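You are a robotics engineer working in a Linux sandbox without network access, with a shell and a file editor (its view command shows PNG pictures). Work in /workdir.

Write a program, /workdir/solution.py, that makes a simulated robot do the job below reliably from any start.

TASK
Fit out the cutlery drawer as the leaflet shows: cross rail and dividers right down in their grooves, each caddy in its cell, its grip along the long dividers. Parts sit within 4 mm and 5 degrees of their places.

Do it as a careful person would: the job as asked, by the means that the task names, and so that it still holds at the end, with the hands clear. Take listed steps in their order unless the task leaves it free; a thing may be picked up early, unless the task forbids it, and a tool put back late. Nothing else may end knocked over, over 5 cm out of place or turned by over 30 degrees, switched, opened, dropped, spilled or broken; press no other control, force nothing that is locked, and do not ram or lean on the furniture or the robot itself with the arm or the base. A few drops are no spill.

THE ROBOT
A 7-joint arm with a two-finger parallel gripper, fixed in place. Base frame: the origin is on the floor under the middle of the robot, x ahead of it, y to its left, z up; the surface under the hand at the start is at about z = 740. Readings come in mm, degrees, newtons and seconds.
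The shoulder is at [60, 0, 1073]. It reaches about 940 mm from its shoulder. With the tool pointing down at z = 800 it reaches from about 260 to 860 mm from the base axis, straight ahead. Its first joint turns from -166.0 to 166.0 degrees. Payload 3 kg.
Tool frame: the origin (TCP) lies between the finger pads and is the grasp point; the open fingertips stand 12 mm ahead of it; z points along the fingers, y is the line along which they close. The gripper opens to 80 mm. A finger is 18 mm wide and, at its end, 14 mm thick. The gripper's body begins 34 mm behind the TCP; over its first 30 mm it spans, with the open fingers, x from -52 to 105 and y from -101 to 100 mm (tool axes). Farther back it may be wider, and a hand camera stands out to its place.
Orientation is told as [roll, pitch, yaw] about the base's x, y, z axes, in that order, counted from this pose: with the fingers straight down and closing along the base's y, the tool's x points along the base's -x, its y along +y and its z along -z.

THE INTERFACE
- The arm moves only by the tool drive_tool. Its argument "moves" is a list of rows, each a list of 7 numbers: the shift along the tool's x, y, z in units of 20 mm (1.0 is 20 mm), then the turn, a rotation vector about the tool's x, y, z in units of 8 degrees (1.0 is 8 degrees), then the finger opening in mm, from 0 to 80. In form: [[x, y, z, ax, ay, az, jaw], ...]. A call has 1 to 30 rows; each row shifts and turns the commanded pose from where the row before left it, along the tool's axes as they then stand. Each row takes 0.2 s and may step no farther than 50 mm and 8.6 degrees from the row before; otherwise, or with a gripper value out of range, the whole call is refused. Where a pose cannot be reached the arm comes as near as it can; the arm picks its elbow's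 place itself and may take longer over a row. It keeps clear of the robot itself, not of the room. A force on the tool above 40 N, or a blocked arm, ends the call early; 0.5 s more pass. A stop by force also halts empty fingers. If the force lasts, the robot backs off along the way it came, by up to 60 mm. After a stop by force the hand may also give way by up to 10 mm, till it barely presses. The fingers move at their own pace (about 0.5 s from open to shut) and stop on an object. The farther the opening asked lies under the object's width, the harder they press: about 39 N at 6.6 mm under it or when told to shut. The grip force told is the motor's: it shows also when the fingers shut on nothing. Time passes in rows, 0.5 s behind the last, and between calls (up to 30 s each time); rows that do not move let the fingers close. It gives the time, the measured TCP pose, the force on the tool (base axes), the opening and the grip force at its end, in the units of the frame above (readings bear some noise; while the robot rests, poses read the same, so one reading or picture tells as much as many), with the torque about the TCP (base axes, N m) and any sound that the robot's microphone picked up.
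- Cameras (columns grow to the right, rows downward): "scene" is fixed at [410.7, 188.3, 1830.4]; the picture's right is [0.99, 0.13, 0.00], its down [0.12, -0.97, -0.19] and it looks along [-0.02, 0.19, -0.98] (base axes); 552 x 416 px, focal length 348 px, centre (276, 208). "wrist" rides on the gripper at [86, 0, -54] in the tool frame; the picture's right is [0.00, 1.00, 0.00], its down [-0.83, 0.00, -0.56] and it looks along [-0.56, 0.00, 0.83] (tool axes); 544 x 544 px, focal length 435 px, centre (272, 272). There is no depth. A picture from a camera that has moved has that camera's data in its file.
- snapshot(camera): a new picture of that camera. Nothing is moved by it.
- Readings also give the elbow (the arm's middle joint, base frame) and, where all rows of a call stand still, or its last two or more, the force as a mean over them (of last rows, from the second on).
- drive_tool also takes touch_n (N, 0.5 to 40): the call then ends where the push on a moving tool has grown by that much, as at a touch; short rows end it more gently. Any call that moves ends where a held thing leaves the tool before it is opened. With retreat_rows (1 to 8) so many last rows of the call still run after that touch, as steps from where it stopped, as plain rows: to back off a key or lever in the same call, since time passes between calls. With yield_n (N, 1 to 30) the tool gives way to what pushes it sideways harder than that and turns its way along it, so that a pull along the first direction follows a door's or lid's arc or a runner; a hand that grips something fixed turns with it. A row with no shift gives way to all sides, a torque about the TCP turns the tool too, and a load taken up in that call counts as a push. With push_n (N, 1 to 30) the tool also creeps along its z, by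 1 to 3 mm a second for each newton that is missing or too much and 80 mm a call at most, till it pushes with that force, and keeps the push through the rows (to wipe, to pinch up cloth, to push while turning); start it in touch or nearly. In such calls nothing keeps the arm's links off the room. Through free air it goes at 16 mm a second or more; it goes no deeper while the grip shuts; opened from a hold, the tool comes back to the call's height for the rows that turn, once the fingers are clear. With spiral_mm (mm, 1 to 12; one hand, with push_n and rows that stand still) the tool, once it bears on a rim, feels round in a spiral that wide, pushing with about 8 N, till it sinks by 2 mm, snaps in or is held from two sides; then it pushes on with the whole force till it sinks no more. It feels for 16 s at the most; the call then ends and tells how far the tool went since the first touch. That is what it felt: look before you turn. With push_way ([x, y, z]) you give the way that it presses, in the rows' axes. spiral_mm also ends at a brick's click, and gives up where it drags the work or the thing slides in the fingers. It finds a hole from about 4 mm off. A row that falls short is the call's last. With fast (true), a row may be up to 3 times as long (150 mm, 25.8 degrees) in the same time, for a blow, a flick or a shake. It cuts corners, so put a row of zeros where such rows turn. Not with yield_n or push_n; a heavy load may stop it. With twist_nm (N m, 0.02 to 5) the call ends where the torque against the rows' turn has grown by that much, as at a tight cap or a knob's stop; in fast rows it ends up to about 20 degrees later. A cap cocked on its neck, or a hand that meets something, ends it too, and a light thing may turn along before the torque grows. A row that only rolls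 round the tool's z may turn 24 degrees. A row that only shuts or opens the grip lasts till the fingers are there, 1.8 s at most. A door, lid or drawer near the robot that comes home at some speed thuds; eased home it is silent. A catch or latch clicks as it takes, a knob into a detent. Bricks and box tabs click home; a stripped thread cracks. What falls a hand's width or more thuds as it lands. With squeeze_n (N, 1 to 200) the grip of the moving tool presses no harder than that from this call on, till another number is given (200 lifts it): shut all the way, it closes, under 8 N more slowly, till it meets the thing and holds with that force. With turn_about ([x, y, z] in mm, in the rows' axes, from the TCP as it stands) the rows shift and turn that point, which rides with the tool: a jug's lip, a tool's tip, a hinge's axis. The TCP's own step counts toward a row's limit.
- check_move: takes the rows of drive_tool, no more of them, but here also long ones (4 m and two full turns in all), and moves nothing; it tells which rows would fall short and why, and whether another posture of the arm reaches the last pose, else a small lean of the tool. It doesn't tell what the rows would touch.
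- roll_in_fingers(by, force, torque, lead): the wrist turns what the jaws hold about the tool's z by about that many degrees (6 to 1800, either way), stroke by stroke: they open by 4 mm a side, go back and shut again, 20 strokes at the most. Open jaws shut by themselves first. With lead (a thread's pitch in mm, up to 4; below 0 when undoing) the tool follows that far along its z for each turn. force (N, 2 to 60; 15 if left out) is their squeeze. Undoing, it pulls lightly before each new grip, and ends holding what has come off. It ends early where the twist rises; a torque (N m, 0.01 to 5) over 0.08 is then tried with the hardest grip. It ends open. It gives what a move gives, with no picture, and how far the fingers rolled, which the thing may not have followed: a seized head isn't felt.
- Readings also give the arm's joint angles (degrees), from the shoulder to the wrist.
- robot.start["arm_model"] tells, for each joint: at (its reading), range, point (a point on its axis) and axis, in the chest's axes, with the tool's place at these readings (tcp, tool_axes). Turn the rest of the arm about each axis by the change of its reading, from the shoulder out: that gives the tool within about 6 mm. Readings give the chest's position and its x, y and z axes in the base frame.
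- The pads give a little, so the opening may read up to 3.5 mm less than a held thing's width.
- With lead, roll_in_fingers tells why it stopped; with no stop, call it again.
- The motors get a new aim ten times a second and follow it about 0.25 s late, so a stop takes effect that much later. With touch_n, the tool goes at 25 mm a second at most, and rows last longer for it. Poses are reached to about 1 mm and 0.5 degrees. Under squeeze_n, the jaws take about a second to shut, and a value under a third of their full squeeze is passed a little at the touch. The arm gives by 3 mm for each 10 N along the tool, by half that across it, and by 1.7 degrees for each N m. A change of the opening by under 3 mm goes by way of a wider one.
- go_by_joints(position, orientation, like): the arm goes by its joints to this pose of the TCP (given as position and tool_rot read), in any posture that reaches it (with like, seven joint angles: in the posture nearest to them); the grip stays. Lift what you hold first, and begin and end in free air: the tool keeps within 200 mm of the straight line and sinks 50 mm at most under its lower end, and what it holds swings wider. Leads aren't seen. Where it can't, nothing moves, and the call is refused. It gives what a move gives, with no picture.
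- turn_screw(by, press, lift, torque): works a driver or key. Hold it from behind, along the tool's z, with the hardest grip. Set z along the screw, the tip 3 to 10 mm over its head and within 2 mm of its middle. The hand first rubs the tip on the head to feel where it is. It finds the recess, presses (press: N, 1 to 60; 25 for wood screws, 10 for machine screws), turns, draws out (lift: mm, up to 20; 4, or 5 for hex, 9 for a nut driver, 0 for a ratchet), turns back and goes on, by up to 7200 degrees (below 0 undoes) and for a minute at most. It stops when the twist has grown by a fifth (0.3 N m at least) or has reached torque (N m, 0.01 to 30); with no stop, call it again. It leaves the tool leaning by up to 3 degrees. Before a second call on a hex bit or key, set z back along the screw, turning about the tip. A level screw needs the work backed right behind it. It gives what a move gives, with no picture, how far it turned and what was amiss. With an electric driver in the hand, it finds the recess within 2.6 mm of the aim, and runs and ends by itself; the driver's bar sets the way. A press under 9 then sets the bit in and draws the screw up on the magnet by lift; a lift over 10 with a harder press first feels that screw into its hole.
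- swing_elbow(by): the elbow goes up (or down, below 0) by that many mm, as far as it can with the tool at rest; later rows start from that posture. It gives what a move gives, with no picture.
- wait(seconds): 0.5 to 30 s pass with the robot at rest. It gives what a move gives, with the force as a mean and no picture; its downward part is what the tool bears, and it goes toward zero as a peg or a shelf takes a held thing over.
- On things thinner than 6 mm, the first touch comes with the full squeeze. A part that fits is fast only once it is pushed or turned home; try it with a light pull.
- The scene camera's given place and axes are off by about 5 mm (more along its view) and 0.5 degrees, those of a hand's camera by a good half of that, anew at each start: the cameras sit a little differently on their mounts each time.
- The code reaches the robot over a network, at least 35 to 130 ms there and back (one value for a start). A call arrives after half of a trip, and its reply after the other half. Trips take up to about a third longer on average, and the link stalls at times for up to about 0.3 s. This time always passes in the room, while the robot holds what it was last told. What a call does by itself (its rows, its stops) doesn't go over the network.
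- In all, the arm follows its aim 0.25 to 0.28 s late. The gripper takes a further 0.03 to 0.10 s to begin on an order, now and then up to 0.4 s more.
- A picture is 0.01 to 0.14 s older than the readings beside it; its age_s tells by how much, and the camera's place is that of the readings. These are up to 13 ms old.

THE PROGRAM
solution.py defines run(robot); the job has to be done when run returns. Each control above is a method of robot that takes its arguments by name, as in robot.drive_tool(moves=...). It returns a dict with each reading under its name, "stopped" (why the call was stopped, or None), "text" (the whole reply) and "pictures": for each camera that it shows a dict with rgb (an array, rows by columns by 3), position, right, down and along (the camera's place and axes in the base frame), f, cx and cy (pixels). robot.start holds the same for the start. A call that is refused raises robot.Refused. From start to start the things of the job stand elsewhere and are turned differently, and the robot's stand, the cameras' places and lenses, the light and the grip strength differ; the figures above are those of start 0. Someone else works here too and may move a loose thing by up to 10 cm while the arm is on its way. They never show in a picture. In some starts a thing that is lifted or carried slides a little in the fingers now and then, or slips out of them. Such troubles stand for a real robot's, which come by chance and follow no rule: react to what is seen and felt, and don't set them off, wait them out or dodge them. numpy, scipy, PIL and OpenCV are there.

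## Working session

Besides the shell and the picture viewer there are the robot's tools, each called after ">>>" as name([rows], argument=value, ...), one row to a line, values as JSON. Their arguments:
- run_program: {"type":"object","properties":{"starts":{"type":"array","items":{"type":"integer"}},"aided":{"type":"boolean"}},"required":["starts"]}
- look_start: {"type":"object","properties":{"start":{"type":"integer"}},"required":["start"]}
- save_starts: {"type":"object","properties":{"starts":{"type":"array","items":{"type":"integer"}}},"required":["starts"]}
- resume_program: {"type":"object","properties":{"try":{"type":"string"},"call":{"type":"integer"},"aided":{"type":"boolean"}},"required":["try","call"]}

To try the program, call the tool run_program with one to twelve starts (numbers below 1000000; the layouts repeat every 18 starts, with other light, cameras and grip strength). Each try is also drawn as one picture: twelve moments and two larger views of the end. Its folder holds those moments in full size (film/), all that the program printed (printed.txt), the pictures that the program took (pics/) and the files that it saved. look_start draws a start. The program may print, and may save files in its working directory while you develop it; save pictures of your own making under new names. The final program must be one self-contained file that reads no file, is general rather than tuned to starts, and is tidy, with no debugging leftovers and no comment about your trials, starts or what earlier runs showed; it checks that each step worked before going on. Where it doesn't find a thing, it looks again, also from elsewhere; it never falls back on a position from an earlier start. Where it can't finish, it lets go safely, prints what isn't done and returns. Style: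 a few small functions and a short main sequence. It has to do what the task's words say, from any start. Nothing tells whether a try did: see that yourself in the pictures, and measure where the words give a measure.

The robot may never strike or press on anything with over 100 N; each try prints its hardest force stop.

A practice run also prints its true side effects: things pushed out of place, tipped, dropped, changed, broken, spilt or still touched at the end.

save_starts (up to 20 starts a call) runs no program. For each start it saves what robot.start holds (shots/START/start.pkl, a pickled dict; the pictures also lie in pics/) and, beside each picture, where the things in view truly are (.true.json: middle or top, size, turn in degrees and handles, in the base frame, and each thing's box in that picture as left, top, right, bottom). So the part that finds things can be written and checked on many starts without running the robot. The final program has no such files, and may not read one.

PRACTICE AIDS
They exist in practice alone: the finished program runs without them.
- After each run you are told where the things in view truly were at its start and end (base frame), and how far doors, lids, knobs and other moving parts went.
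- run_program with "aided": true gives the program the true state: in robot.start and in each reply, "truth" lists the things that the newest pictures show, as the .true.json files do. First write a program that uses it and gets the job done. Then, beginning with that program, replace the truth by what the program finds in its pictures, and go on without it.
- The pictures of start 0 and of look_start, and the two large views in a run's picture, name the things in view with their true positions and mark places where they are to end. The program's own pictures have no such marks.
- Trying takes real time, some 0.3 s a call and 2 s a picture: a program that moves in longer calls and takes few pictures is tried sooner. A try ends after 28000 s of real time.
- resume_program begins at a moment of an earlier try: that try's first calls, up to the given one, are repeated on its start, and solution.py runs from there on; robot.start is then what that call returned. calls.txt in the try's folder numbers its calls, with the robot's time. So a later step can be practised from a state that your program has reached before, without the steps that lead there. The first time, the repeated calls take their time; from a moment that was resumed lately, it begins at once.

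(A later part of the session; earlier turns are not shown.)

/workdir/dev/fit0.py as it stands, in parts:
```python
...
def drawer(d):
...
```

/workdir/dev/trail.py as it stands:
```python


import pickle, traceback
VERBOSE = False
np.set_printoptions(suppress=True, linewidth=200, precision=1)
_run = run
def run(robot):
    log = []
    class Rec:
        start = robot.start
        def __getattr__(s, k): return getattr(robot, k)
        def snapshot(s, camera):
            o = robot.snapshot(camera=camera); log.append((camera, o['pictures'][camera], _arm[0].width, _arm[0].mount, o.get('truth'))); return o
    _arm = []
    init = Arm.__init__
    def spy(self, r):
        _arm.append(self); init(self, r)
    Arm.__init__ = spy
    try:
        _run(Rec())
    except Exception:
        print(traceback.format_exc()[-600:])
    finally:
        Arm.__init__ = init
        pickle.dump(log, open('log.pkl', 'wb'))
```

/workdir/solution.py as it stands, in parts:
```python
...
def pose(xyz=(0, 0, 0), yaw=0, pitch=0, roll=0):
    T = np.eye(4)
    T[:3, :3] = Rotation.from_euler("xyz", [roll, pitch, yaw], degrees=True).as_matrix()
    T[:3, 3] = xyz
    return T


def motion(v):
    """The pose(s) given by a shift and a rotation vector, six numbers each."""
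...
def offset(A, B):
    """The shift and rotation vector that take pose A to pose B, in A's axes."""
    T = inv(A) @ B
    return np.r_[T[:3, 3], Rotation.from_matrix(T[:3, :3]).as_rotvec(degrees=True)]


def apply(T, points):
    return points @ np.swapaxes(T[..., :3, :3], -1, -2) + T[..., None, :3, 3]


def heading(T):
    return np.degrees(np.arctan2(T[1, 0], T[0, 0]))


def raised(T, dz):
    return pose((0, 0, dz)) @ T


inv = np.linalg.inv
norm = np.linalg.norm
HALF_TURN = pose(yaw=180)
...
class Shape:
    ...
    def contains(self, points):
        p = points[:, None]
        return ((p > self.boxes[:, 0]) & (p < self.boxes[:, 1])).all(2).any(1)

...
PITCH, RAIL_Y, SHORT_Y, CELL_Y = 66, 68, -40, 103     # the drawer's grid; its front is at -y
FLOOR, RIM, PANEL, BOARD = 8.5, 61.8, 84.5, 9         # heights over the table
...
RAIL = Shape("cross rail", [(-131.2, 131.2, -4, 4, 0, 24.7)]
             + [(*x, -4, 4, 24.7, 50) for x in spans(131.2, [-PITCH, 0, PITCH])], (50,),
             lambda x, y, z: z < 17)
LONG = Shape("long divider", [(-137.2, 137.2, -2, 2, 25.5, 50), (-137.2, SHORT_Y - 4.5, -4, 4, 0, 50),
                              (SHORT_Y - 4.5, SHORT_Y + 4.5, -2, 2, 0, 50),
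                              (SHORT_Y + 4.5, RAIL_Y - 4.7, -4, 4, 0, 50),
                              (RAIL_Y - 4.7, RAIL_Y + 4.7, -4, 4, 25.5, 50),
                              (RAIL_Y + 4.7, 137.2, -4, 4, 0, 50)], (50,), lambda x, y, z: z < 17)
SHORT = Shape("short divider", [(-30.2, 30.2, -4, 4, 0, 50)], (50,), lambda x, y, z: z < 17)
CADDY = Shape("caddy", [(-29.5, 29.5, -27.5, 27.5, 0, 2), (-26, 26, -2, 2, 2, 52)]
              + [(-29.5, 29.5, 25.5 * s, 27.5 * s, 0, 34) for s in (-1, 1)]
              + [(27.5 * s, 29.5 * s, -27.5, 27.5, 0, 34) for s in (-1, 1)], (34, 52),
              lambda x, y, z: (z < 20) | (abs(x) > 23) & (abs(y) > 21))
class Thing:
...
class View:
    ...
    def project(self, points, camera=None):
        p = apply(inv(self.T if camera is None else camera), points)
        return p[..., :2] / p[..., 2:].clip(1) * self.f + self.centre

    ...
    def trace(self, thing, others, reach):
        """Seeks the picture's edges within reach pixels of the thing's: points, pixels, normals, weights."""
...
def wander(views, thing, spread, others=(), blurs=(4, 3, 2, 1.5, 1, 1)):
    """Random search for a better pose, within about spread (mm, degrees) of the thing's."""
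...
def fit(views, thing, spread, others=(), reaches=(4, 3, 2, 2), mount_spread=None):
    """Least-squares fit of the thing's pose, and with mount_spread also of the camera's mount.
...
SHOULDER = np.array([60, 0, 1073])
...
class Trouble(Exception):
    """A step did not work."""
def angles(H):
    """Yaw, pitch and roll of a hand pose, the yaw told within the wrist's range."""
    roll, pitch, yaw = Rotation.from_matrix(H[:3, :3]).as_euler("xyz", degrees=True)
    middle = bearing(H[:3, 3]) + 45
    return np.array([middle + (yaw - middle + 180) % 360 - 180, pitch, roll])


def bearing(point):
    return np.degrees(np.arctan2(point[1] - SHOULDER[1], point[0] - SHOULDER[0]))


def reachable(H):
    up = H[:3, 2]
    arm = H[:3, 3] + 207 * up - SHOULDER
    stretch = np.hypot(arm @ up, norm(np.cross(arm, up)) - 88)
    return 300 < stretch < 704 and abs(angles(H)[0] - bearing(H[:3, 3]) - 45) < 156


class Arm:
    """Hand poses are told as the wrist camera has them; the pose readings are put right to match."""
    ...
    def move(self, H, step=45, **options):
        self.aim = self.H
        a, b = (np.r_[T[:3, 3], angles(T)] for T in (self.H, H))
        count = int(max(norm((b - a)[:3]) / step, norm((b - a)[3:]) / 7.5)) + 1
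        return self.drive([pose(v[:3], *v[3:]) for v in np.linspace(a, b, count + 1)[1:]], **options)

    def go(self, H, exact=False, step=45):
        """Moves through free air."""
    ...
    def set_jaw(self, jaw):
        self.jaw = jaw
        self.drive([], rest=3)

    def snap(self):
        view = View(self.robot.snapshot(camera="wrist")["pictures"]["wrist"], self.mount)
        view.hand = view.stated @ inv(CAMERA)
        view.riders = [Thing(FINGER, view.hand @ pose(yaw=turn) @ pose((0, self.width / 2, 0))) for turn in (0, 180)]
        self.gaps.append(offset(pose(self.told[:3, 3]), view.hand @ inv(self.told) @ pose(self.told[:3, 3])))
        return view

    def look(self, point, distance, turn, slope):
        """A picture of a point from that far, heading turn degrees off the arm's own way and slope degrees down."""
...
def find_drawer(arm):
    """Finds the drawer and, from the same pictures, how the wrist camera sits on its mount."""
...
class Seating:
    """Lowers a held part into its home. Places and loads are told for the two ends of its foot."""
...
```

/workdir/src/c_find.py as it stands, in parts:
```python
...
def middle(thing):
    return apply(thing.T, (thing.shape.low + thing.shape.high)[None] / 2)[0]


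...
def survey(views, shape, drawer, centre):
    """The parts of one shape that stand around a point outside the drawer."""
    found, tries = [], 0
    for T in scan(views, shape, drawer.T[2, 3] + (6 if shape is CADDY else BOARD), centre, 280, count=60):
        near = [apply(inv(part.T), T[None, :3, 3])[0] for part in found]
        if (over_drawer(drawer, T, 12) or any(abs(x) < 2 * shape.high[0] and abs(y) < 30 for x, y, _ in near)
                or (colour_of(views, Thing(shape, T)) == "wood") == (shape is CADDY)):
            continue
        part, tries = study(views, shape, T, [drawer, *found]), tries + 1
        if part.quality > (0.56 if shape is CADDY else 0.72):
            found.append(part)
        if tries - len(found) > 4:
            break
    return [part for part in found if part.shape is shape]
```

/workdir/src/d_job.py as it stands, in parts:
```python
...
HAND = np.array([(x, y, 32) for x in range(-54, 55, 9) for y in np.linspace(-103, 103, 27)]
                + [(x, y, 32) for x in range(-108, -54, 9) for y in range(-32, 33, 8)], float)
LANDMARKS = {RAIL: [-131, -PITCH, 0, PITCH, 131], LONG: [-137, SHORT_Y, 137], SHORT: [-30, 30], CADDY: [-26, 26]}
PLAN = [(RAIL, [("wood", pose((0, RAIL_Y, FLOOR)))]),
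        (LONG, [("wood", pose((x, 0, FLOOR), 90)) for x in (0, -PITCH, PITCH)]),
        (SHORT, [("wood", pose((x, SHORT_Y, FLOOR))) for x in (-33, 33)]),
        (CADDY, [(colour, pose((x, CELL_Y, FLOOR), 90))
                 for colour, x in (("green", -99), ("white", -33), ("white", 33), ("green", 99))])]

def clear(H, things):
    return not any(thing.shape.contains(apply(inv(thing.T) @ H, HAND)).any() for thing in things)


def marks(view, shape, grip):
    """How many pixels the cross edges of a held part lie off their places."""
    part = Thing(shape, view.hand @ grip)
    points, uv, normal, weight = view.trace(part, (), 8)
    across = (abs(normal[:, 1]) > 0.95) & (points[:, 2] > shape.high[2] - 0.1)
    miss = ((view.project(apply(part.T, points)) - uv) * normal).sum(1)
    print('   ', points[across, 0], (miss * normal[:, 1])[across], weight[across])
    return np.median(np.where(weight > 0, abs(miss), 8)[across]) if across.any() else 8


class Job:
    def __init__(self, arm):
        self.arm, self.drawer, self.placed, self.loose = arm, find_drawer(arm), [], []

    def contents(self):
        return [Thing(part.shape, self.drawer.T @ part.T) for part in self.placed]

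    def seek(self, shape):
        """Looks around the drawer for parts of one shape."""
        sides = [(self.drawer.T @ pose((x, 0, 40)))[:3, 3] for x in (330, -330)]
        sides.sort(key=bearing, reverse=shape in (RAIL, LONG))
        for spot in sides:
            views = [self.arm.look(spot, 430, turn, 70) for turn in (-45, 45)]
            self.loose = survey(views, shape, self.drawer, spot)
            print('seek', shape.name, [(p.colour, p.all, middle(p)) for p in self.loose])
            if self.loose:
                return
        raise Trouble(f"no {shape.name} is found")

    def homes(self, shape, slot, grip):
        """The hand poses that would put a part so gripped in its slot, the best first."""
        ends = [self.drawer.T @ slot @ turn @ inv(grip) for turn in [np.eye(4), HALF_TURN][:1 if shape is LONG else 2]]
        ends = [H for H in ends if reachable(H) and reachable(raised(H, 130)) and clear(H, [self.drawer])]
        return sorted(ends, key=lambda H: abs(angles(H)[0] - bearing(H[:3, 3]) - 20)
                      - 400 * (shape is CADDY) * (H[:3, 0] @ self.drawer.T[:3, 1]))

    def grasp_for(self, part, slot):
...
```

```bash
cd /workdir; python3 - <<'E'
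s=open('src/c_find.py').read()
s=s.replace('''        if part.quality > (0.56 if shape is CADDY else 0.72):
            found.append(part)''','''        if part.quality > (0.56 if shape is CADDY else 0.68):
            found.append(part)''')
open('src/c_find.py','w').write(s)
s=open('src/d_job.py').read()
head=s[:s.index('def clear(')]
open('src/d_job.py','w').write(head+'''def clear(H, things):
    return not any(thing.shape.contains(apply(inv(thing.T) @ H, HAND)).any() for thing in things)


def grips(shape):
    """The ways to grip a part, as (cost, the hand's pose in the part's frame)."""
    depth = 9 if shape in (RAIL, LONG) else 5
    if shape is CADDY:
        ways = itertools.product((0, 180), [0], range(-20, 21, 4), range(-32, 33, 4))
    else:
        ways = itertools.product((0, 180), range(-100, 101, 4), range(-12, 13, 4), [0])
    for turn, along, lean, tip in ways:
        marks = (np.array(LANDMARKS[shape]) - along) * np.cos(np.radians(turn))
        if abs(along) < shape.high[0] - 27 and abs(marks).min() > 15 and ((-70 < marks) & (marks < -20)).any():
            at = along, 0, shape.high[2] - depth + abs(tip) / 10
            yield abs(along) / 8 + abs(lean) + abs(tip), pose(at, turn, lean, tip), pose(at, turn, lean)


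def marks(view, shape, grip):
    """How many pixels the cross edges on a held part's top lie off their places."""
    part = Thing(shape, view.hand @ grip)
    points, uv, normal, weight = view.trace(part, (), 8)
    miss = ((view.project(apply(part.T, points)) - uv) * normal).sum(1)
    return {tuple(point): miss for point, miss, normal, weight in zip(points, miss, normal, weight)
            if abs(normal[1]) > 0.95 and point[2] == shape.high[2] and weight > 0.3}


class Job:
    def __init__(self, arm):
        self.arm, self.drawer, self.placed, self.loose, self.searches = arm, find_drawer(arm), [], [], 0

    def contents(self):
        return [Thing(part.shape, self.drawer.T @ part.T) for part in self.placed]

    def seek(self, shape, colours):
        """The nearest loose part of a kind. Looks around the drawer if none is known."""
        sides = [(self.drawer.T @ pose((x, 0, 40)))[:3, 3] for x in (330, -330)]
        sides.sort(key=bearing, reverse=shape in (RAIL, LONG))
        for spot in [None, *sides, *sides]:
            if spot is not None:
                self.arm.jaw, self.searches = 80, self.searches + 1
                turn = 25 * (self.searches % 3 - 1)
                views = [self.arm.look(spot, 420, turn + side, 70) for side in (-40, 50)]
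                self.loose = survey(views, shape, self.drawer, spot)
                print('seek', shape.name, [(p.colour, p.all, middle(p)) for p in self.loose])
            parts = [part for part in self.loose if part.shape is shape and part.colour in colours]
            if parts:
                return min(parts, key=lambda part: norm(middle(part) - SHOULDER))
        raise Trouble(f"no {shape.name} is found")

    def homes(self, shape, slot, grip):
        """The hand poses that would put a part so gripped in its slot, the best first."""
        ends = [self.drawer.T @ slot @ turn @ inv(grip) for turn in [np.eye(4), HALF_TURN][:1 if shape is LONG else 2]]
        ends = [H for H in ends if reachable(H) and reachable(raised(H, 130)) and clear(H, [self.drawer, *self.contents()])]
        return sorted(ends, key=lambda H: abs(angles(H)[0] - bearing(H[:3, 3]) - 20)
                      - 400 * (shape is CADDY) * (H[:3, 0] @ self.drawer.T[:3, 1]))

    def grasp_for(self, part, slot):
        """The hand's pose for gripping a part, and the part's pose in the hand once it is gripped."""
        options = [(cost + abs(angles(part.T @ H)[0] - bearing(part.T[:3, 3]) - 20) / 200, part.T @ H, inv(held))
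                   for cost, H, held in grips(part.shape)]
        for _, H, grip in sorted(options, key=lambda option: option[0]):
            if (reachable(H) and reachable(raised(H, 100)) and clear(H, [self.drawer, *self.loose])
                    and apply(H, HAND)[:, 2].min() > self.drawer.T[2, 3] + 28 and self.homes(part.shape, slot, grip)):
                return H, grip
        raise Trouble(f"the {part.shape.name} is out of reach")

    def in_hand(self, view, shape, grip):
        """The held part's pose in the hand as a picture shows it."""
        part = Thing(shape, view.hand @ grip)
        wander([view], part, [2, 0.3, 2, 0, 2, 0], blurs=(6, 4, 3, 2))
        quality = fit([view], part, [3, 1, 3, 0, 3, 0], reaches=(8, 5, 4, 3))
        print('  in hand', round(quality, 2), offset(grip, inv(view.hand) @ part.T))
        return inv(view.hand) @ part.T

    def pick(self, part, slot):
        arm, shape = self.arm, part.shape
        self.loose.remove(part)
        arm.jaw = 22
        H, _ = self.grasp_for(part, slot)
        arm.go(raised(H, np.clip(arm.H[2, 3] - H[2, 3], 100, 200)))
        arm.go(H @ pose((0, 0, 75)))
        view, before = arm.snap(), part.T
        others = [self.drawer, *self.loose]
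        if shape is CADDY:
            wander([view], part, [2, 2, 3, 4, 4, 2], others, blurs=(5, 4, 3, 2, 1.5))
            quality = fit([view], part, [3, 3, 3, 5, 5, 3], others, reaches=(6, 4, 3, 2))
        else:
            part.T = pose((*part.T[:2, 3], self.drawer.T[2, 3] + BOARD), heading(part.T))
            quality = fit([view], part, [3, 3, 0, 0, 0, 2], others, reaches=(8, 6, 4, 3, 2))
        print('  close', round(quality, 2), middle(part), angles(part.T), 'moved', offset(before, part.T))
        if quality < 0.5:
            self.loose = []
            raise Trouble(f"the {shape.name} isn't where it was")
        H, grip = self.grasp_for(part, slot)
        arm.go(H @ pose((0, 0, 75)))
        arm.go(H @ pose((0, 0, 25)), exact=True)
        if not arm.move(H, touch_n=6):
            raise Trouble("the hand met something")
        grip = motion(offset(arm.H, H) * [1, 0, 1, 0, 1, 0]) @ grip
        arm.set_jaw(0)
        print('  grip', arm.width, arm.wrench.ravel(), 'hand', offset(part.T, H))
        view = arm.snap()
        held = Thing(shape, view.hand @ grip)
        if shape is not CADDY:
            fit([view], held, [0, 1, 0, 0, 0, 0], reaches=(10, 6, 4))
        grip = inv(view.hand) @ held.T
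        print('  expected', offset(np.eye(4), grip))
        arm.go(raised(arm.H, 105), step=25)
        return grip, marks(view, shape, grip)

    def exact_slot(self, shape, slot):
        """A slot's pose in the drawer, given the play of the parts that it is made of."""
        if shape is LONG:
            return pose((self.placed[0].T[:3, 3] - [0, RAIL_Y, FLOOR]) * [0.5, 0.5, 0]) @ slot
        if shape is SHORT:
            grooves = [(part.T @ pose((SHORT_Y, 0, 0)))[:3, 3] for part in self.placed if part.shape is LONG]
            left, right = sorted((at for at in grooves if abs(at[0] - slot[0, 3]) < 40), key=lambda at: at[0])
            return pose((*(left + right)[:2] / 2, FLOOR), np.degrees(np.arctan2(*(right - left)[1::-1])))
        return slot

    def put(self, shape, slot, grip, seen):
        arm = self.arm
        H = self.homes(shape, slot, grip)[0]
        over = pose(self.drawer.T[:3, :3] @ (-slot[:3, 3] * [0.5, 1, 0])) @ H
        arm.go(raised(over, 130))
        views = [arm.snap()]
        arm.go(raised(H, 75))
        views.append(arm.snap())
        now = marks(views[-1], shape, grip)
        shifts = [abs(now.get(point, 99) - miss) for point, miss in seen.items()]
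        print('  width', arm.width, 'marks', np.array(shifts) if shape is not CADDY else '')
        if arm.width < 2:
            raise Trouble(f"the {shape.name} slipped out")
        if shape is CADDY or not shifts or np.median(shifts) > 3:
            grip = self.in_hand(views[-1], shape, grip)
        for view in views:
            view.riders.append(Thing(shape, view.hand @ grip))
        before = self.drawer.T
        quality = fit(views, self.drawer, [2, 2, 0, 0, 0, 1], self.contents(), reaches=(8, 5, 3, 2, 2))
        print('  drawer', round(quality, 2), offset(before, self.drawer.T))
        H = self.homes(shape, self.exact_slot(shape, slot), grip)[0]
        Seating(arm, shape, H @ grip, grip).run()
        arm.set_jaw(16)
        arm.go(raised(arm.H, 90), step=20)
        self.placed.append(Thing(shape, slot))

    def inspect(self):
        self.arm.jaw = 80
        view = self.arm.look((self.drawer.T @ pose((0, 15, 40)))[:3, 3], 300, 40, 62)
        before = self.drawer.T
        quality = fit([view], self.drawer, [2, 2, 0, 0, 0, 1], self.contents(), reaches=(8, 5, 3, 2, 2))
        print('  inspect drawer', round(quality, 2), offset(before, self.drawer.T))
        things = self.contents()
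        for part, thing in zip(self.placed, things):
            quality = fit([view], thing, [1, 0.5, 2, 0.3, 1, 0.3], [self.drawer, *(t for t in things if t is not thing)])
            part.T = inv(self.drawer.T) @ thing.T
            if part is self.placed[-1] or part.shape is LONG and len(self.placed) == 4:
                print('    ', part.shape.name, round(quality, 2), part.T[:3, 3], angles(part.T))

    def fill(self, shape, slots):
        slots, failures = list(slots), 0
        while slots:
            try:
                part = self.seek(shape, [colour for colour, _ in slots])
                index = [colour for colour, _ in slots].index(part.colour)
                print('PART', shape.name, part.colour)
                self.put(shape, slots[index][1], *self.pick(part, slots[index][1]))
                del slots[index]
                self.inspect()
            except Trouble as trouble:
                print('TROUBLE', trouble)
                failures += 1
                if failures > 2 or self.arm.jaw == 0:
                    self.arm.robot.snapshot(camera="scene")
                    raise
                self.arm.go(raised(self.arm.H, 60))


def run(robot):
    job = Job(Arm(robot))
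    for shape, slots in PLAN:
        job.fill(shape, slots)
''')
E
cat src/*.py dev/trail.py | sed 's/^VERBOSE = False/VERBOSE = True/' > solution.py; python3 -c "import solution"
```

```text
(no output)
```

>>> run_program(starts=[0,1,2,3], aided=true)

```text
start 0: the program ran to its end; ended at 610 s after 363 calls; force stops 0; side effects: none; picture: runs/014_start0/film.png
truly, at the start (base frame, mm): cutlery drawer box middle [462.0, 476.0, 782.0], turned -45.0 degrees; notched cross rail middle [290.0, 646.0, 774.0], turned 53.0 degrees; long divider middle [170.0, 736.0, 774.0], turned 53.0 degrees; long divider middle [210.0, 706.0, 774.0], turned 53.0 degrees; long divider middle [250.0, 676.0, 774.0], turned 53.0 degrees; short divider middle [555.0, 204.0, 774.0], turned 44.0 degrees; short divider middle [611.0, 146.0, 774.0], turned 44.0 degrees; green caddy middle [669.0, 338.0, 775.0], turned 175.0 degrees; white caddy middle [726.0, 196.0, 775.0], turned 82.0 degrees; white caddy middle [760.0, 450.0, 766.0], turned -161.0 degrees; green caddy middle [829.0, 388.0, 766.0], turned -144.0 degrees; cutlery drawer parts board middle [659.0, 248.0, 752.0], turned -46.0 degrees
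truly, at the end (base frame, mm): cutlery drawer box middle [462.0, 476.0, 782.0], turned -45.0 degrees; notched cross rail middle [528.0, 541.0, 773.0], turned 135.0 degrees; long divider middle [526.0, 447.0, 773.0], turned 45.0 degrees; long divider middle [433.0, 540.0, 773.0], turned 45.0 degrees; long divider middle [479.0, 493.0, 773.0], turned 45.0 degrees; short divider middle [428.0, 489.0, 773.0], turned 135.0 degrees; short divider middle [474.0, 442.0, 773.0], turned 135.0 degrees; green caddy middle [669.0, 338.0, 775.0], turned 175.0 degrees; white caddy middle [781.0, 257.0, 775.0], turned 82.0 degrees; white caddy middle [760.0, 450.0, 766.0], turned -161.0 degrees; green caddy middle [829.0, 388.0, 766.0], turned -144.0 degrees; cutlery drawer leaflet middle [672.0, 762.0, 873.0], turned -50.0 degrees; cutlery drawer parts board middle [230.0, 691.0, 752.0], turned -37.0 degrees; cutlery drawer parts board middle [659.0, 248.0, 752.0], turned -46.0 degrees
truly, parts that move: brown spares box left lid wing turns from 90 (shut) to 0 (open) degrees: 0 at the start, 0 to 0 on the way, 0 at the end
1 -0.1  0.  46.1] at [ 0.5 -0.1 45.7  0.5 -0.1 45.7] load [-0.1  0.2 -0.  -0.1 -0.4  0.2] 
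    [1] in after 0
     want [-0.   0.  38.1 -0.   0.  38.1] at [-0.4  0.  37.8 -0.4 -0.  37.8] load [-0.1  0.1 -0.1 -0.1 -0.2  0.1] 
     want [-0.   0.  30.1 -0.   0.  30.1] at [ 0.1  0.2 29.7  0.1  0.2 29.7] load [-0.1  0.1 -0.1 -0.1 -0.2  0.2] 
     want [-0.   0.  22.1 -0.   0.  22.1] at [-0.4  0.2 21.9 -0.4  0.1 21.9] load [ 0.1  0.2 -0.1  0.1 -0.1  0.2] 
     want [-0.   0.  14.1 -0.   0.  14.1] at [-0.5  0.2 13.5 -0.5  0.1 13.5] load [ 0.1 -0.   0.2  0.1 -0.   0.1] 
     want [-0.   0.   6.1 -0.   0.   6.1] at [-0.6  0.2  5.2 -0.6  0.2  5.2] load [ 0.   0.  -0.   0.  -0.2  0. ] 
     want [-0.   0.   2.4 -0.   0.   2.4] at [-0.8  0.2  2.3 -0.8  0.1  2.3] load [ 0.   0.1 -0.   0.  -0.5  0.1] 
     want [-0.   0.   0.9 -0.   0.   0.9] at [0.3 0.4 1.  0.3 0.3 1. ] load [-0.2  0.1 -0.2 -0.2 -0.  -0. ] 
     want [-0.   0.  -0.6 -0.   0.  -0.6] at [-0.4 -0.3 -0.5 -0.4 -0.3 -0.5] load [-0.1  0.   0.6 -0.1 -0.2  1. ] 
     want [-0.  0. -2. -0.  0. -2.] at [-0.2 -0.2 -0.5 -0.2 -0.2 -0.5] load [-0.5 -0.3  1.9 -0.5 -0.5  2.7] 
    [0, 1] in after 0
     want [-0.   0.  -3.5 -0.   0.  -3.5] at [-0.2 -0.4 -0.5 -0.2 -0.4 -0.5] load [-0.1  0.9  3.  -0.1  0.6  3.8] 
    seated [-0.2 -0.4 -0.5 -0.2 -0.4 -0.5] [-0.1  0.9  3.  -0.1  0.6  3.8]
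  inspect drawer 0.85 [ 0.4  0.   0.   0.   0.  -0.1]
     short divider 0.94 [ 33.  -40.1   7.9] [ 0.1 -0.2  0. ]
seek caddy [('green', [0.71, 0.47], array([669.2, 337.5, 775.2])), ('white', [0.87, 0.46], array([725.8, 196.4, 775.7])), ('green', [0.71, 0.46], array([829.9, 389. , 764.9])), ('white', [0.68, 0.52], array([760.6, 450.3, 767. ]))]
PART caddy white
  close 0.83 [725.7 195.5 774.8] [172.3   0.   -0.1] moved [-0.2  0.9 -0.9  0.   0.2  0.1]
  grip 0.0 [-0.1 -0.1  0.2 -0.   0.   0. ] hand [  0.  -0.  47.   0.   0. 180.]
  expected [   0.3   -0.   -47.6   -0.1    0.  -180. ]
  width 0.0 marks 
TROUBLE the caddy slipped out
Traceback (most recent call last):
  File "solution.py", line 765, in run
    _run(Rec())
    ~~~~^^^^^^^
  File "solution.py", line 745, in run
    job.fill(shape, slots)
    ~~~~~~~~^^^^^^^^^^^^^^
  File "solution.py", line 730, in fill
    self.put(shape, slots[index][1], *self.pick(part, slots[index][1]))
    ~~~~~~~~^^^^^^^^^^^^^^^^^^^^^^^^^^^^^^^^^^^^^^^^^^^^^^^^^^^^^^^^^^^
  File "solution.py", line 696, in put
    raise Trouble(f"the {shape.name} slipped out")
<run_path>.Trouble: the caddy slipped out

start 1: the program ran to its end; ended at 718 s after 429 calls; force stops 0; side effects: cd short1 is still touched; picture: runs/014_start1/film.png
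truly, at the start (base frame, mm): cutlery drawer box middle [398.0, 582.0, 782.0], turned -44.0 degrees; notched cross rail middle [189.0, 701.0, 774.0], turned 47.0 degrees; long divider middle [80.0, 804.0, 774.0], turned 47.0 degrees; long divider middle [116.0, 770.0, 774.0], turned 47.0 degrees; long divider middle [152.0, 736.0, 774.0], turned 47.0 degrees; short divider middle [509.0, 262.0, 774.0], turned 37.0 degrees; short divider middle [557.0, 198.0, 774.0], turned 37.0 degrees; green caddy middle [587.0, 333.0, 775.0], turned -53.0 degrees; white caddy middle [711.0, 187.0, 772.0], turned 20.0 degrees; white caddy middle [662.0, 390.0, 775.0], turned -53.0 degrees; green caddy middle [786.0, 305.0, 775.0], turned -177.0 degrees; cutlery drawer parts board middle [134.0, 753.0, 752.0], turned -43.0 degrees
truly, at the end (base frame, mm): cutlery drawer box middle [398.0, 582.0, 782.0], turned -44.0 degrees; notched cross rail middle [463.0, 649.0, 773.0], turned -44.0 degrees; long divider middle [463.0, 554.0, 773.0], turned 46.0 degrees; long divider middle [368.0, 646.0, 773.0], turned 46.0 degrees; long divider middle [415.0, 601.0, 773.0], turned 46.0 degrees; short divider middle [364.0, 595.0, 773.0], turned 137.0 degrees; short divider middle [411.0, 548.0, 774.0], turned 135.0 degrees; green caddy middle [587.0, 333.0, 775.0], turned -53.0 degrees; white caddy middle [711.0, 187.0, 772.0], turned 20.0 degrees; white caddy middle [662.0, 390.0, 775.0], turned -53.0 degrees; green caddy middle [786.0, 305.0, 775.0], turned -177.0 degrees; cutlery drawer parts board middle [617.0, 293.0, 752.0], turned -53.0 degrees; cutlery drawer leaflet middle [634.0, 807.0, 873.0], turned -41.0 degrees; cutlery drawer parts board middle [134.0, 753.0, 752.0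], turned -43.0 degrees
 load [-0.6  0.8  3.5 -0.6  1.1  2.8] 
     want [1.1 0.4 4.4 1.1 0.6 4.4] at [1.3 1.2 4.3 1.3 1.3 4.3] load [-0.4  0.2  0.6 -0.4  0.1  0.4] 
     want [-2.   0.   4.4 -2.   0.   4.4] at [-0.9  0.1  5.1 -0.9  0.2  5.2] load [ 1.2 -0.2  0.8  1.2 -0.1 -0.6] 
     want [-1.7  0.   4.4 -1.7  0.   4.4] at [-0.8  0.1  5.1 -0.8  0.3  5.2] load [ 1.2 -0.4  0.7  1.2 -0.  -0.6] 
     want [-1.3  0.   4.4 -1.3  0.   4.4] at [-0.9  0.2  5.2 -0.9  0.2  5.2] load [ 0.3 -0.1  0.4  0.3  0.1 -0. ] 
     want [-1.3  0.   2.4 -1.3  0.   2.4] at [-0.8  0.2  4.1 -0.8  0.3  4.1] load [0.1 0.2 1.9 0.1 0.  0.6] 
     want [-1.3  0.   5.9 -1.3  0.   5.9] at [-0.8  0.   6.  -0.8  0.1  6.1] load [ 0.1 -0.1  0.3  0.1  0.1 -0.3] 
     want [ 2.  -2.   5.9  2.  -2.   5.9] at [-0.5 -0.6  6.8 -0.5 -0.9  6.7] load [-2.7  2.8 -0.3 -2.7  1.8  1.3] 
     want [ 1.3 -1.3  5.9  1.3 -1.5  5.9] at [-0.6 -0.7  6.7 -0.6 -1.   6.6] load [-2.1  2.8  0.  -2.1  1.5  1.2] 
     want [ 0.6 -0.6  5.9  0.6 -1.   5.9] at [-0.6 -0.7  6.6 -0.6 -1.   6.5] load [-1.9  0.6 -0.1 -1.9  0.6  0.5] 
     want [ 0.  -0.6  5.9  0.  -1.   5.9] at [-0.5 -0.7  6.6 -0.5 -1.   6.6] load [-1.4  0.6  0.2 -1.4  0.3  0.2] 
     want [-0.4 -0.6  5.9 -0.4 -1.   5.9] at [-0.6 -0.7  6.5 -0.6 -1.   6.6] load [-0.5  0.1 -0.1 -0.5  0.4 -0.1] 
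     want [-0.4 -0.6  2.4 -0.4 -1.   2.4] at [-0.6 -0.6  4.2 -0.6 -0.9  4.2] load [-1.2  0.5  1.2 -1.2  0.5  1.1] 
     want [-0.7 -0.6  2.4 -0.7 -1.   2.4] at [-0.6 -0.7  4.2 -0.6 -1.   4.2] load [-0.4  0.4  1.6 -0.4  0.2  1. ] 
     want [-0.7 -0.6  0.9 -0.7 -1.   0.9] at [-0.6 -0.7  4.2 -0.6 -1.   4.2] load [-0.6  1.5  3.8 -0.6  0.7  2.7] 
     want [-0.7 -0.2  4.4 -0.7 -0.8  4.4] at [-0.7 -0.7  5.  -0.7 -1.1  5.1] load [-0.2  0.2  0.1 -0.2 -0.1 -0.2] 
     want [-2.   2.   4.4 -2.   2.   4.4] at [-0.8  1.6  4.8 -0.8  1.4  5. ] load [ 1.1 -0.7  0.8  1.1 -0.2 -0.5] 
TROUBLE the short divider won't go in
 slots[index][1]))
    ~~~~~~~~^^^^^^^^^^^^^^^^^^^^^^^^^^^^^^^^^^^^^^^^^^^^^^^^^^^^^^^^^^^
  File "solution.py", line 705, in put
    Seating(arm, shape, H @ grip, grip).run()
    ~~~~~~~~~~~~~~~~~~~~~~~~~~~~~~~~~~~~~~~^^
  File "solution.py", line 541, in run
    self.work_in([0, 1], -2, {LONG: [24.7, 0], CADDY: [self.rim, 50, 0]}.get(self.shape, [0]))
    ~~~~~~~~~~~~^^^^^^^^^^^^^^^^^^^^^^^^^^^^^^^^^^^^^^^^^^^^^^^^^^^^^^^^^^^^^^^^^^^^^^^^^^^^^^
  File "solution.py", line 528, in work_in
    raise Trouble(f"the {self.shape.name} won't go in")
<run_path>.Trouble: the short divider won't go in

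start 2: the program ran to its end; ended at 64 s after 28 calls; force stops 0; side effects: none; picture: runs/014_start2/film.png
truly, at the start (base frame, mm): cutlery drawer box middle [472.0, 502.0, 782.0], turned 131.0 degrees; notched cross rail middle [276.0, 651.0, 774.0], turned 51.0 degrees; long divider middle [160.0, 746.0, 774.0], turned 51.0 degrees; long divider middle [199.0, 714.0, 774.0], turned 51.0 degrees; long divider middle [237.0, 683.0, 774.0], turned 51.0 degrees; short divider middle [559.0, 212.0, 774.0], turned 45.0 degrees; short divider middle [615.0, 156.0, 774.0], turned 45.0 degrees; green caddy middle [626.0, 293.0, 775.0], turned -45.0 degrees; white caddy middle [697.0, 223.0, 775.0], turned -45.0 degrees; white caddy middle [701.0, 392.0, 775.0], turned -140.0 degrees; green caddy middle [775.0, 249.0, 775.0], turned -135.0 degrees; cutlery drawer parts board middle [218.0, 698.0, 752.0], turned -39.0 degrees
truly, at the end (base frame, mm): cutlery drawer box middle [472.0, 502.0, 782.0], turned 131.0 degrees; notched cross rail middle [291.0, 634.0, 783.0], turned 59.0 degrees; long divider middle [160.0, 746.0, 774.0], turned 51.0 degrees; long divider middle [199.0, 714.0, 774.0], turned 51.0 degrees; long divider middle [237.0, 683.0, 774.0], turned 51.0 degrees; short divider middle [559.0, 212.0, 774.0], turned 45.0 degrees; short divider middle [615.0, 156.0, 774.0], turned 45.0 degrees; green caddy middle [626.0, 293.0, 775.0], turned -45.0 degrees; white caddy middle [697.0, 223.0, 775.0], turned -45.0 degrees; white caddy middle [701.0, 392.0, 775.0], turned -140.0 degrees; green caddy middle [775.0, 249.0, 775.0], turned -135.0 degrees; cutlery drawer parts board middle [218.0, 698.0, 752.0], turned -39.0 degrees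; cutlery drawer leaflet middle [722.0, 747.0, 873.0], turned -48.0 degrees
drawer [0.95, 0.75]
drawer 0.9207195 [452.8 486.9 740.1] 130.88934361281107 mount [-0.4 -1.5 -0.7 -0.1 -0.   0.2]
seek cross rail [('wood', [0.92, 0.72, 0.72], array([275.7, 652. , 775.1]))]
PART cross rail wood
  close 0.89 [275.9 652.2 774.1] [50.5  0.   0. ] moved [ 0.3 -0.  -1.   0.   0.1  0. ]
  grip 7.5 [-0.1  0.3 -0.1  0.   0.  -0. ] hand [-16.   0.  41.   0.   0.   0.]
  expected [ 16.6   0.8 -41.3  -0.   -0.1   0. ]
TROUBLE the arm was stopped: stopped in row 7: the held thing left the tool; the commanded pose is now the measured one
le "solution.py", line 745, in run
    job.fill(shape, slots)
    ~~~~~~~~^^^^^^^^^^^^^^
  File "solution.py", line 730, in fill
    self.put(shape, slots[index][1], *self.pick(part, slots[index][1]))
    ~~~~~~~~^^^^^^^^^^^^^^^^^^^^^^^^^^^^^^^^^^^^^^^^^^^^^^^^^^^^^^^^^^^
  File "solution.py", line 688, in put
    arm.go(raised(over, 130))
    ~~~~~~^^^^^^^^^^^^^^^^^^^
  File "solution.py", line 350, in go
    raise Trouble(f"the arm was stopped: {self.stopped}")
<run_path>.Trouble: the arm was stopped: stopped in row 7: the held thing left the tool; the commanded pose is now the measured one

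start 3: the program ran to its end; ended at 886 s after 540 calls; force stops 0; side effects: none; picture: runs/014_start3/film.png
truly, at the start (base frame, mm): cutlery drawer box middle [389.0, 428.0, 782.0], turned -43.0 degrees; notched cross rail middle [195.0, 564.0, 774.0], turned 45.0 degrees; long divider middle [89.0, 671.0, 774.0], turned 45.0 degrees; long divider middle [124.0, 636.0, 774.0], turned 45.0 degrees; long divider middle [160.0, 600.0, 774.0], turned 45.0 degrees; short divider middle [488.0, 141.0, 774.0], turned 45.0 degrees; short divider middle [544.0, 85.0, 774.0], turned 45.0 degrees; green caddy middle [528.0, 212.0, 775.0], turned 123.0 degrees; white caddy middle [651.0, 102.0, 775.0], turned 126.0 degrees; white caddy middle [614.0, 355.0, 775.0], turned 14.0 degrees; green caddy middle [769.0, 245.0, 772.0], turned -152.0 degrees; cutlery drawer parts board middle [142.0, 618.0, 752.0], turned -45.0 degrees
truly, at the end (base frame, mm): cutlery drawer box middle [389.0, 428.0, 782.0], turned -43.0 degrees; notched cross rail middle [451.0, 497.0, 773.0], turned 137.0 degrees; long divider middle [455.0, 402.0, 773.0], turned 47.0 degrees; long divider middle [357.0, 492.0, 773.0], turned 47.0 degrees; long divider middle [405.0, 447.0, 773.0], turned 47.0 degrees; short divider middle [403.0, 395.0, 773.0], turned 137.0 degrees; short divider middle [354.0, 440.0, 773.0], turned 138.0 degrees; green caddy middle [549.0, 455.0, 774.0], turned 137.0 degrees; white caddy middle [450.0, 547.0, 774.0], turned 138.0 degrees; white caddy middle [500.0, 501.0, 774.0], turned -43.0 degrees; green caddy middle [402.0, 588.0, 774.0], turned 137.0 degrees; cutlery drawer parts board middle [590.0, 187.0, 752.0], turned -45.0 degrees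; cutlery drawer leaflet middle [631.0, 681.0, 873.0], turned -42.0 degrees; cutlery drawer parts board middle [142.0, 618.0, 752.0], turned -45.0 degrees
r 0.93 [-0.2 -0.1  0.   0.   0.   0. ]
     want [ 0.   0.  57.7  0.   0.  57.7] at [ 1.4  0.5 58.7  1.4  0.5 58.7] load [-0.  -0.2  0.1 -0.  -0.   0. ] 
     want [ 0.   0.  57.7  0.   0.  57.7] at [ 0.5 -0.1 58.9  0.5 -0.1 58.9] load [ 0.2  0.1  0.3  0.2 -0.1 -0.3] 
     want [ 0.   0.  55.7  0.   0.  55.7] at [ 1.  -0.1 56.8  1.  -0.  56.8] load [ 0.2 -0.1  0.1  0.2 -0.3 -0.1] 
     want [ 0.   0.  54.2  0.   0.  54.2] at [ 0.1 -0.3 55.1  0.1 -0.3 55.1] load [ 0.1  0.1  0.2  0.1 -0.2 -0.1] 
     want [ 0.   0.  52.7  0.   0.  52.7] at [ 0.2 -0.2 54.   0.2 -0.2 54. ] load [ 0.1  0.   0.4  0.1 -0.1 -0.2] 
     want [ 0.   0.  51.2  0.   0.  51.2] at [ 0.2 -1.2 52.1  0.2 -1.1 52.1] load [ 0.2  0.   0.3  0.2 -0.3 -0.2] 
     want [ 0.   0.  49.7  0.   0.  49.7] at [ 0.8  0.2 50.8  0.8  0.2 50.8] load [ 0.2 -0.   0.3  0.2 -0.1 -0. ] 
     want [ 0.   0.  48.2  0.   0.  48.2] at [ 0.3  0.2 49.   0.3  0.3 49. ] load [ 0.1  0.   0.1  0.1 -0.3  0.1] 
     want [ 0.   0.  46.7  0.   0.  46.7] at [ 0.4  0.1 47.6  0.4  0.1 47.6] load [ 0.1 -0.   0.3  0.1 -0.1 -0.3] 
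     want [ 0.   0.  45.2  0.   0.  45.2] at [ 0.7  0.3 46.1  0.7  0.3 46.1] load [-0.  -0.2  0.2 -0.  -0.1  0.1] 
     want [ 0.   0.  37.2  0.   0.  37.2] at [-0.9  0.2 37.8 -0.9  0.2 37.8] load [ 0.2  0.2  0.1  0.2 -0.1 -0.3] 
     want [ 0.   0.  29.2  0.   0.  29.2] at [ 0.4  0.2 30.6  0.4  0.2 30.6] load [ 0.2  0.1  0.3  0.2 -0.  -0.2] 
     want [ 0.   0.  21.2  0.   0.  21.2] at [ 0.1  0.2 22.3  0.1  0.2 22.3] load [ 0.2  0.   0.2  0.2 -0.3 -0.2] 
     want [ 0.   0.  13.2  0.   0.  13.2] at [-0.2  0.3 14.8 -0.2  0.4 14.8] load [ 0.1 -0.1  0.2  0.1 -0.  -0. ] 
     want [0.  0.  5.2 0.  0.  5.2] at [0.6 1.1 6.6 0.6 1.1 6.6] load [ 0.2  0.   0.4  0.2 -0.3 -0. ] 
     want [0.  0.  2.4 0.  0.  2.4] at [ 0.1 -0.2  3.   0.1 -0.2  3. ] load [ 0.2 -0.1  0.3  0.2 -0.2 -0.3] 
     want [0.  0.  0.9 0.  0.  0.9] at [ 0.2 -0.5  1.9  0.2 -0.5  1.9] load [ 0.  -0.  -0.   0.  -0.3 -0.1] 
     want [ 0.   0.  -0.6  0.   0.  -0.6] at [ 0.3 -0.5  0.4  0.3 -0.4  0.4] load [ 0.2  0.1  0.4  0.2 -0.1 -0. ] 
     want [ 0.  0. -2.  0.  0. -2.] at [ 0.2 -0.4 -0.8  0.2 -0.4 -0.8] load [ 0.1 -0.1  0.4  0.1 -0.1  0.1] 
    [0, 1] in after 0
     want [ 0.   0.  -3.5  0.   0.  -3.5] at [ 0.3 -0.3 -1.8  0.3 -0.3 -1.8] load [0.1 0.1 0.5 0.1 0.  0.4] 
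    seated [ 0.3 -0.3 -1.8  0.3 -0.3 -1.8] [0.1 0.1 0.5 0.1 0.  0.4]
  inspect drawer 0.88 [-0.1  0.1  0.   0.   0.   0. ]
     caddy 0.8 [ 99.8 102.8   7.8] [90.  -0.8  0.2]
```

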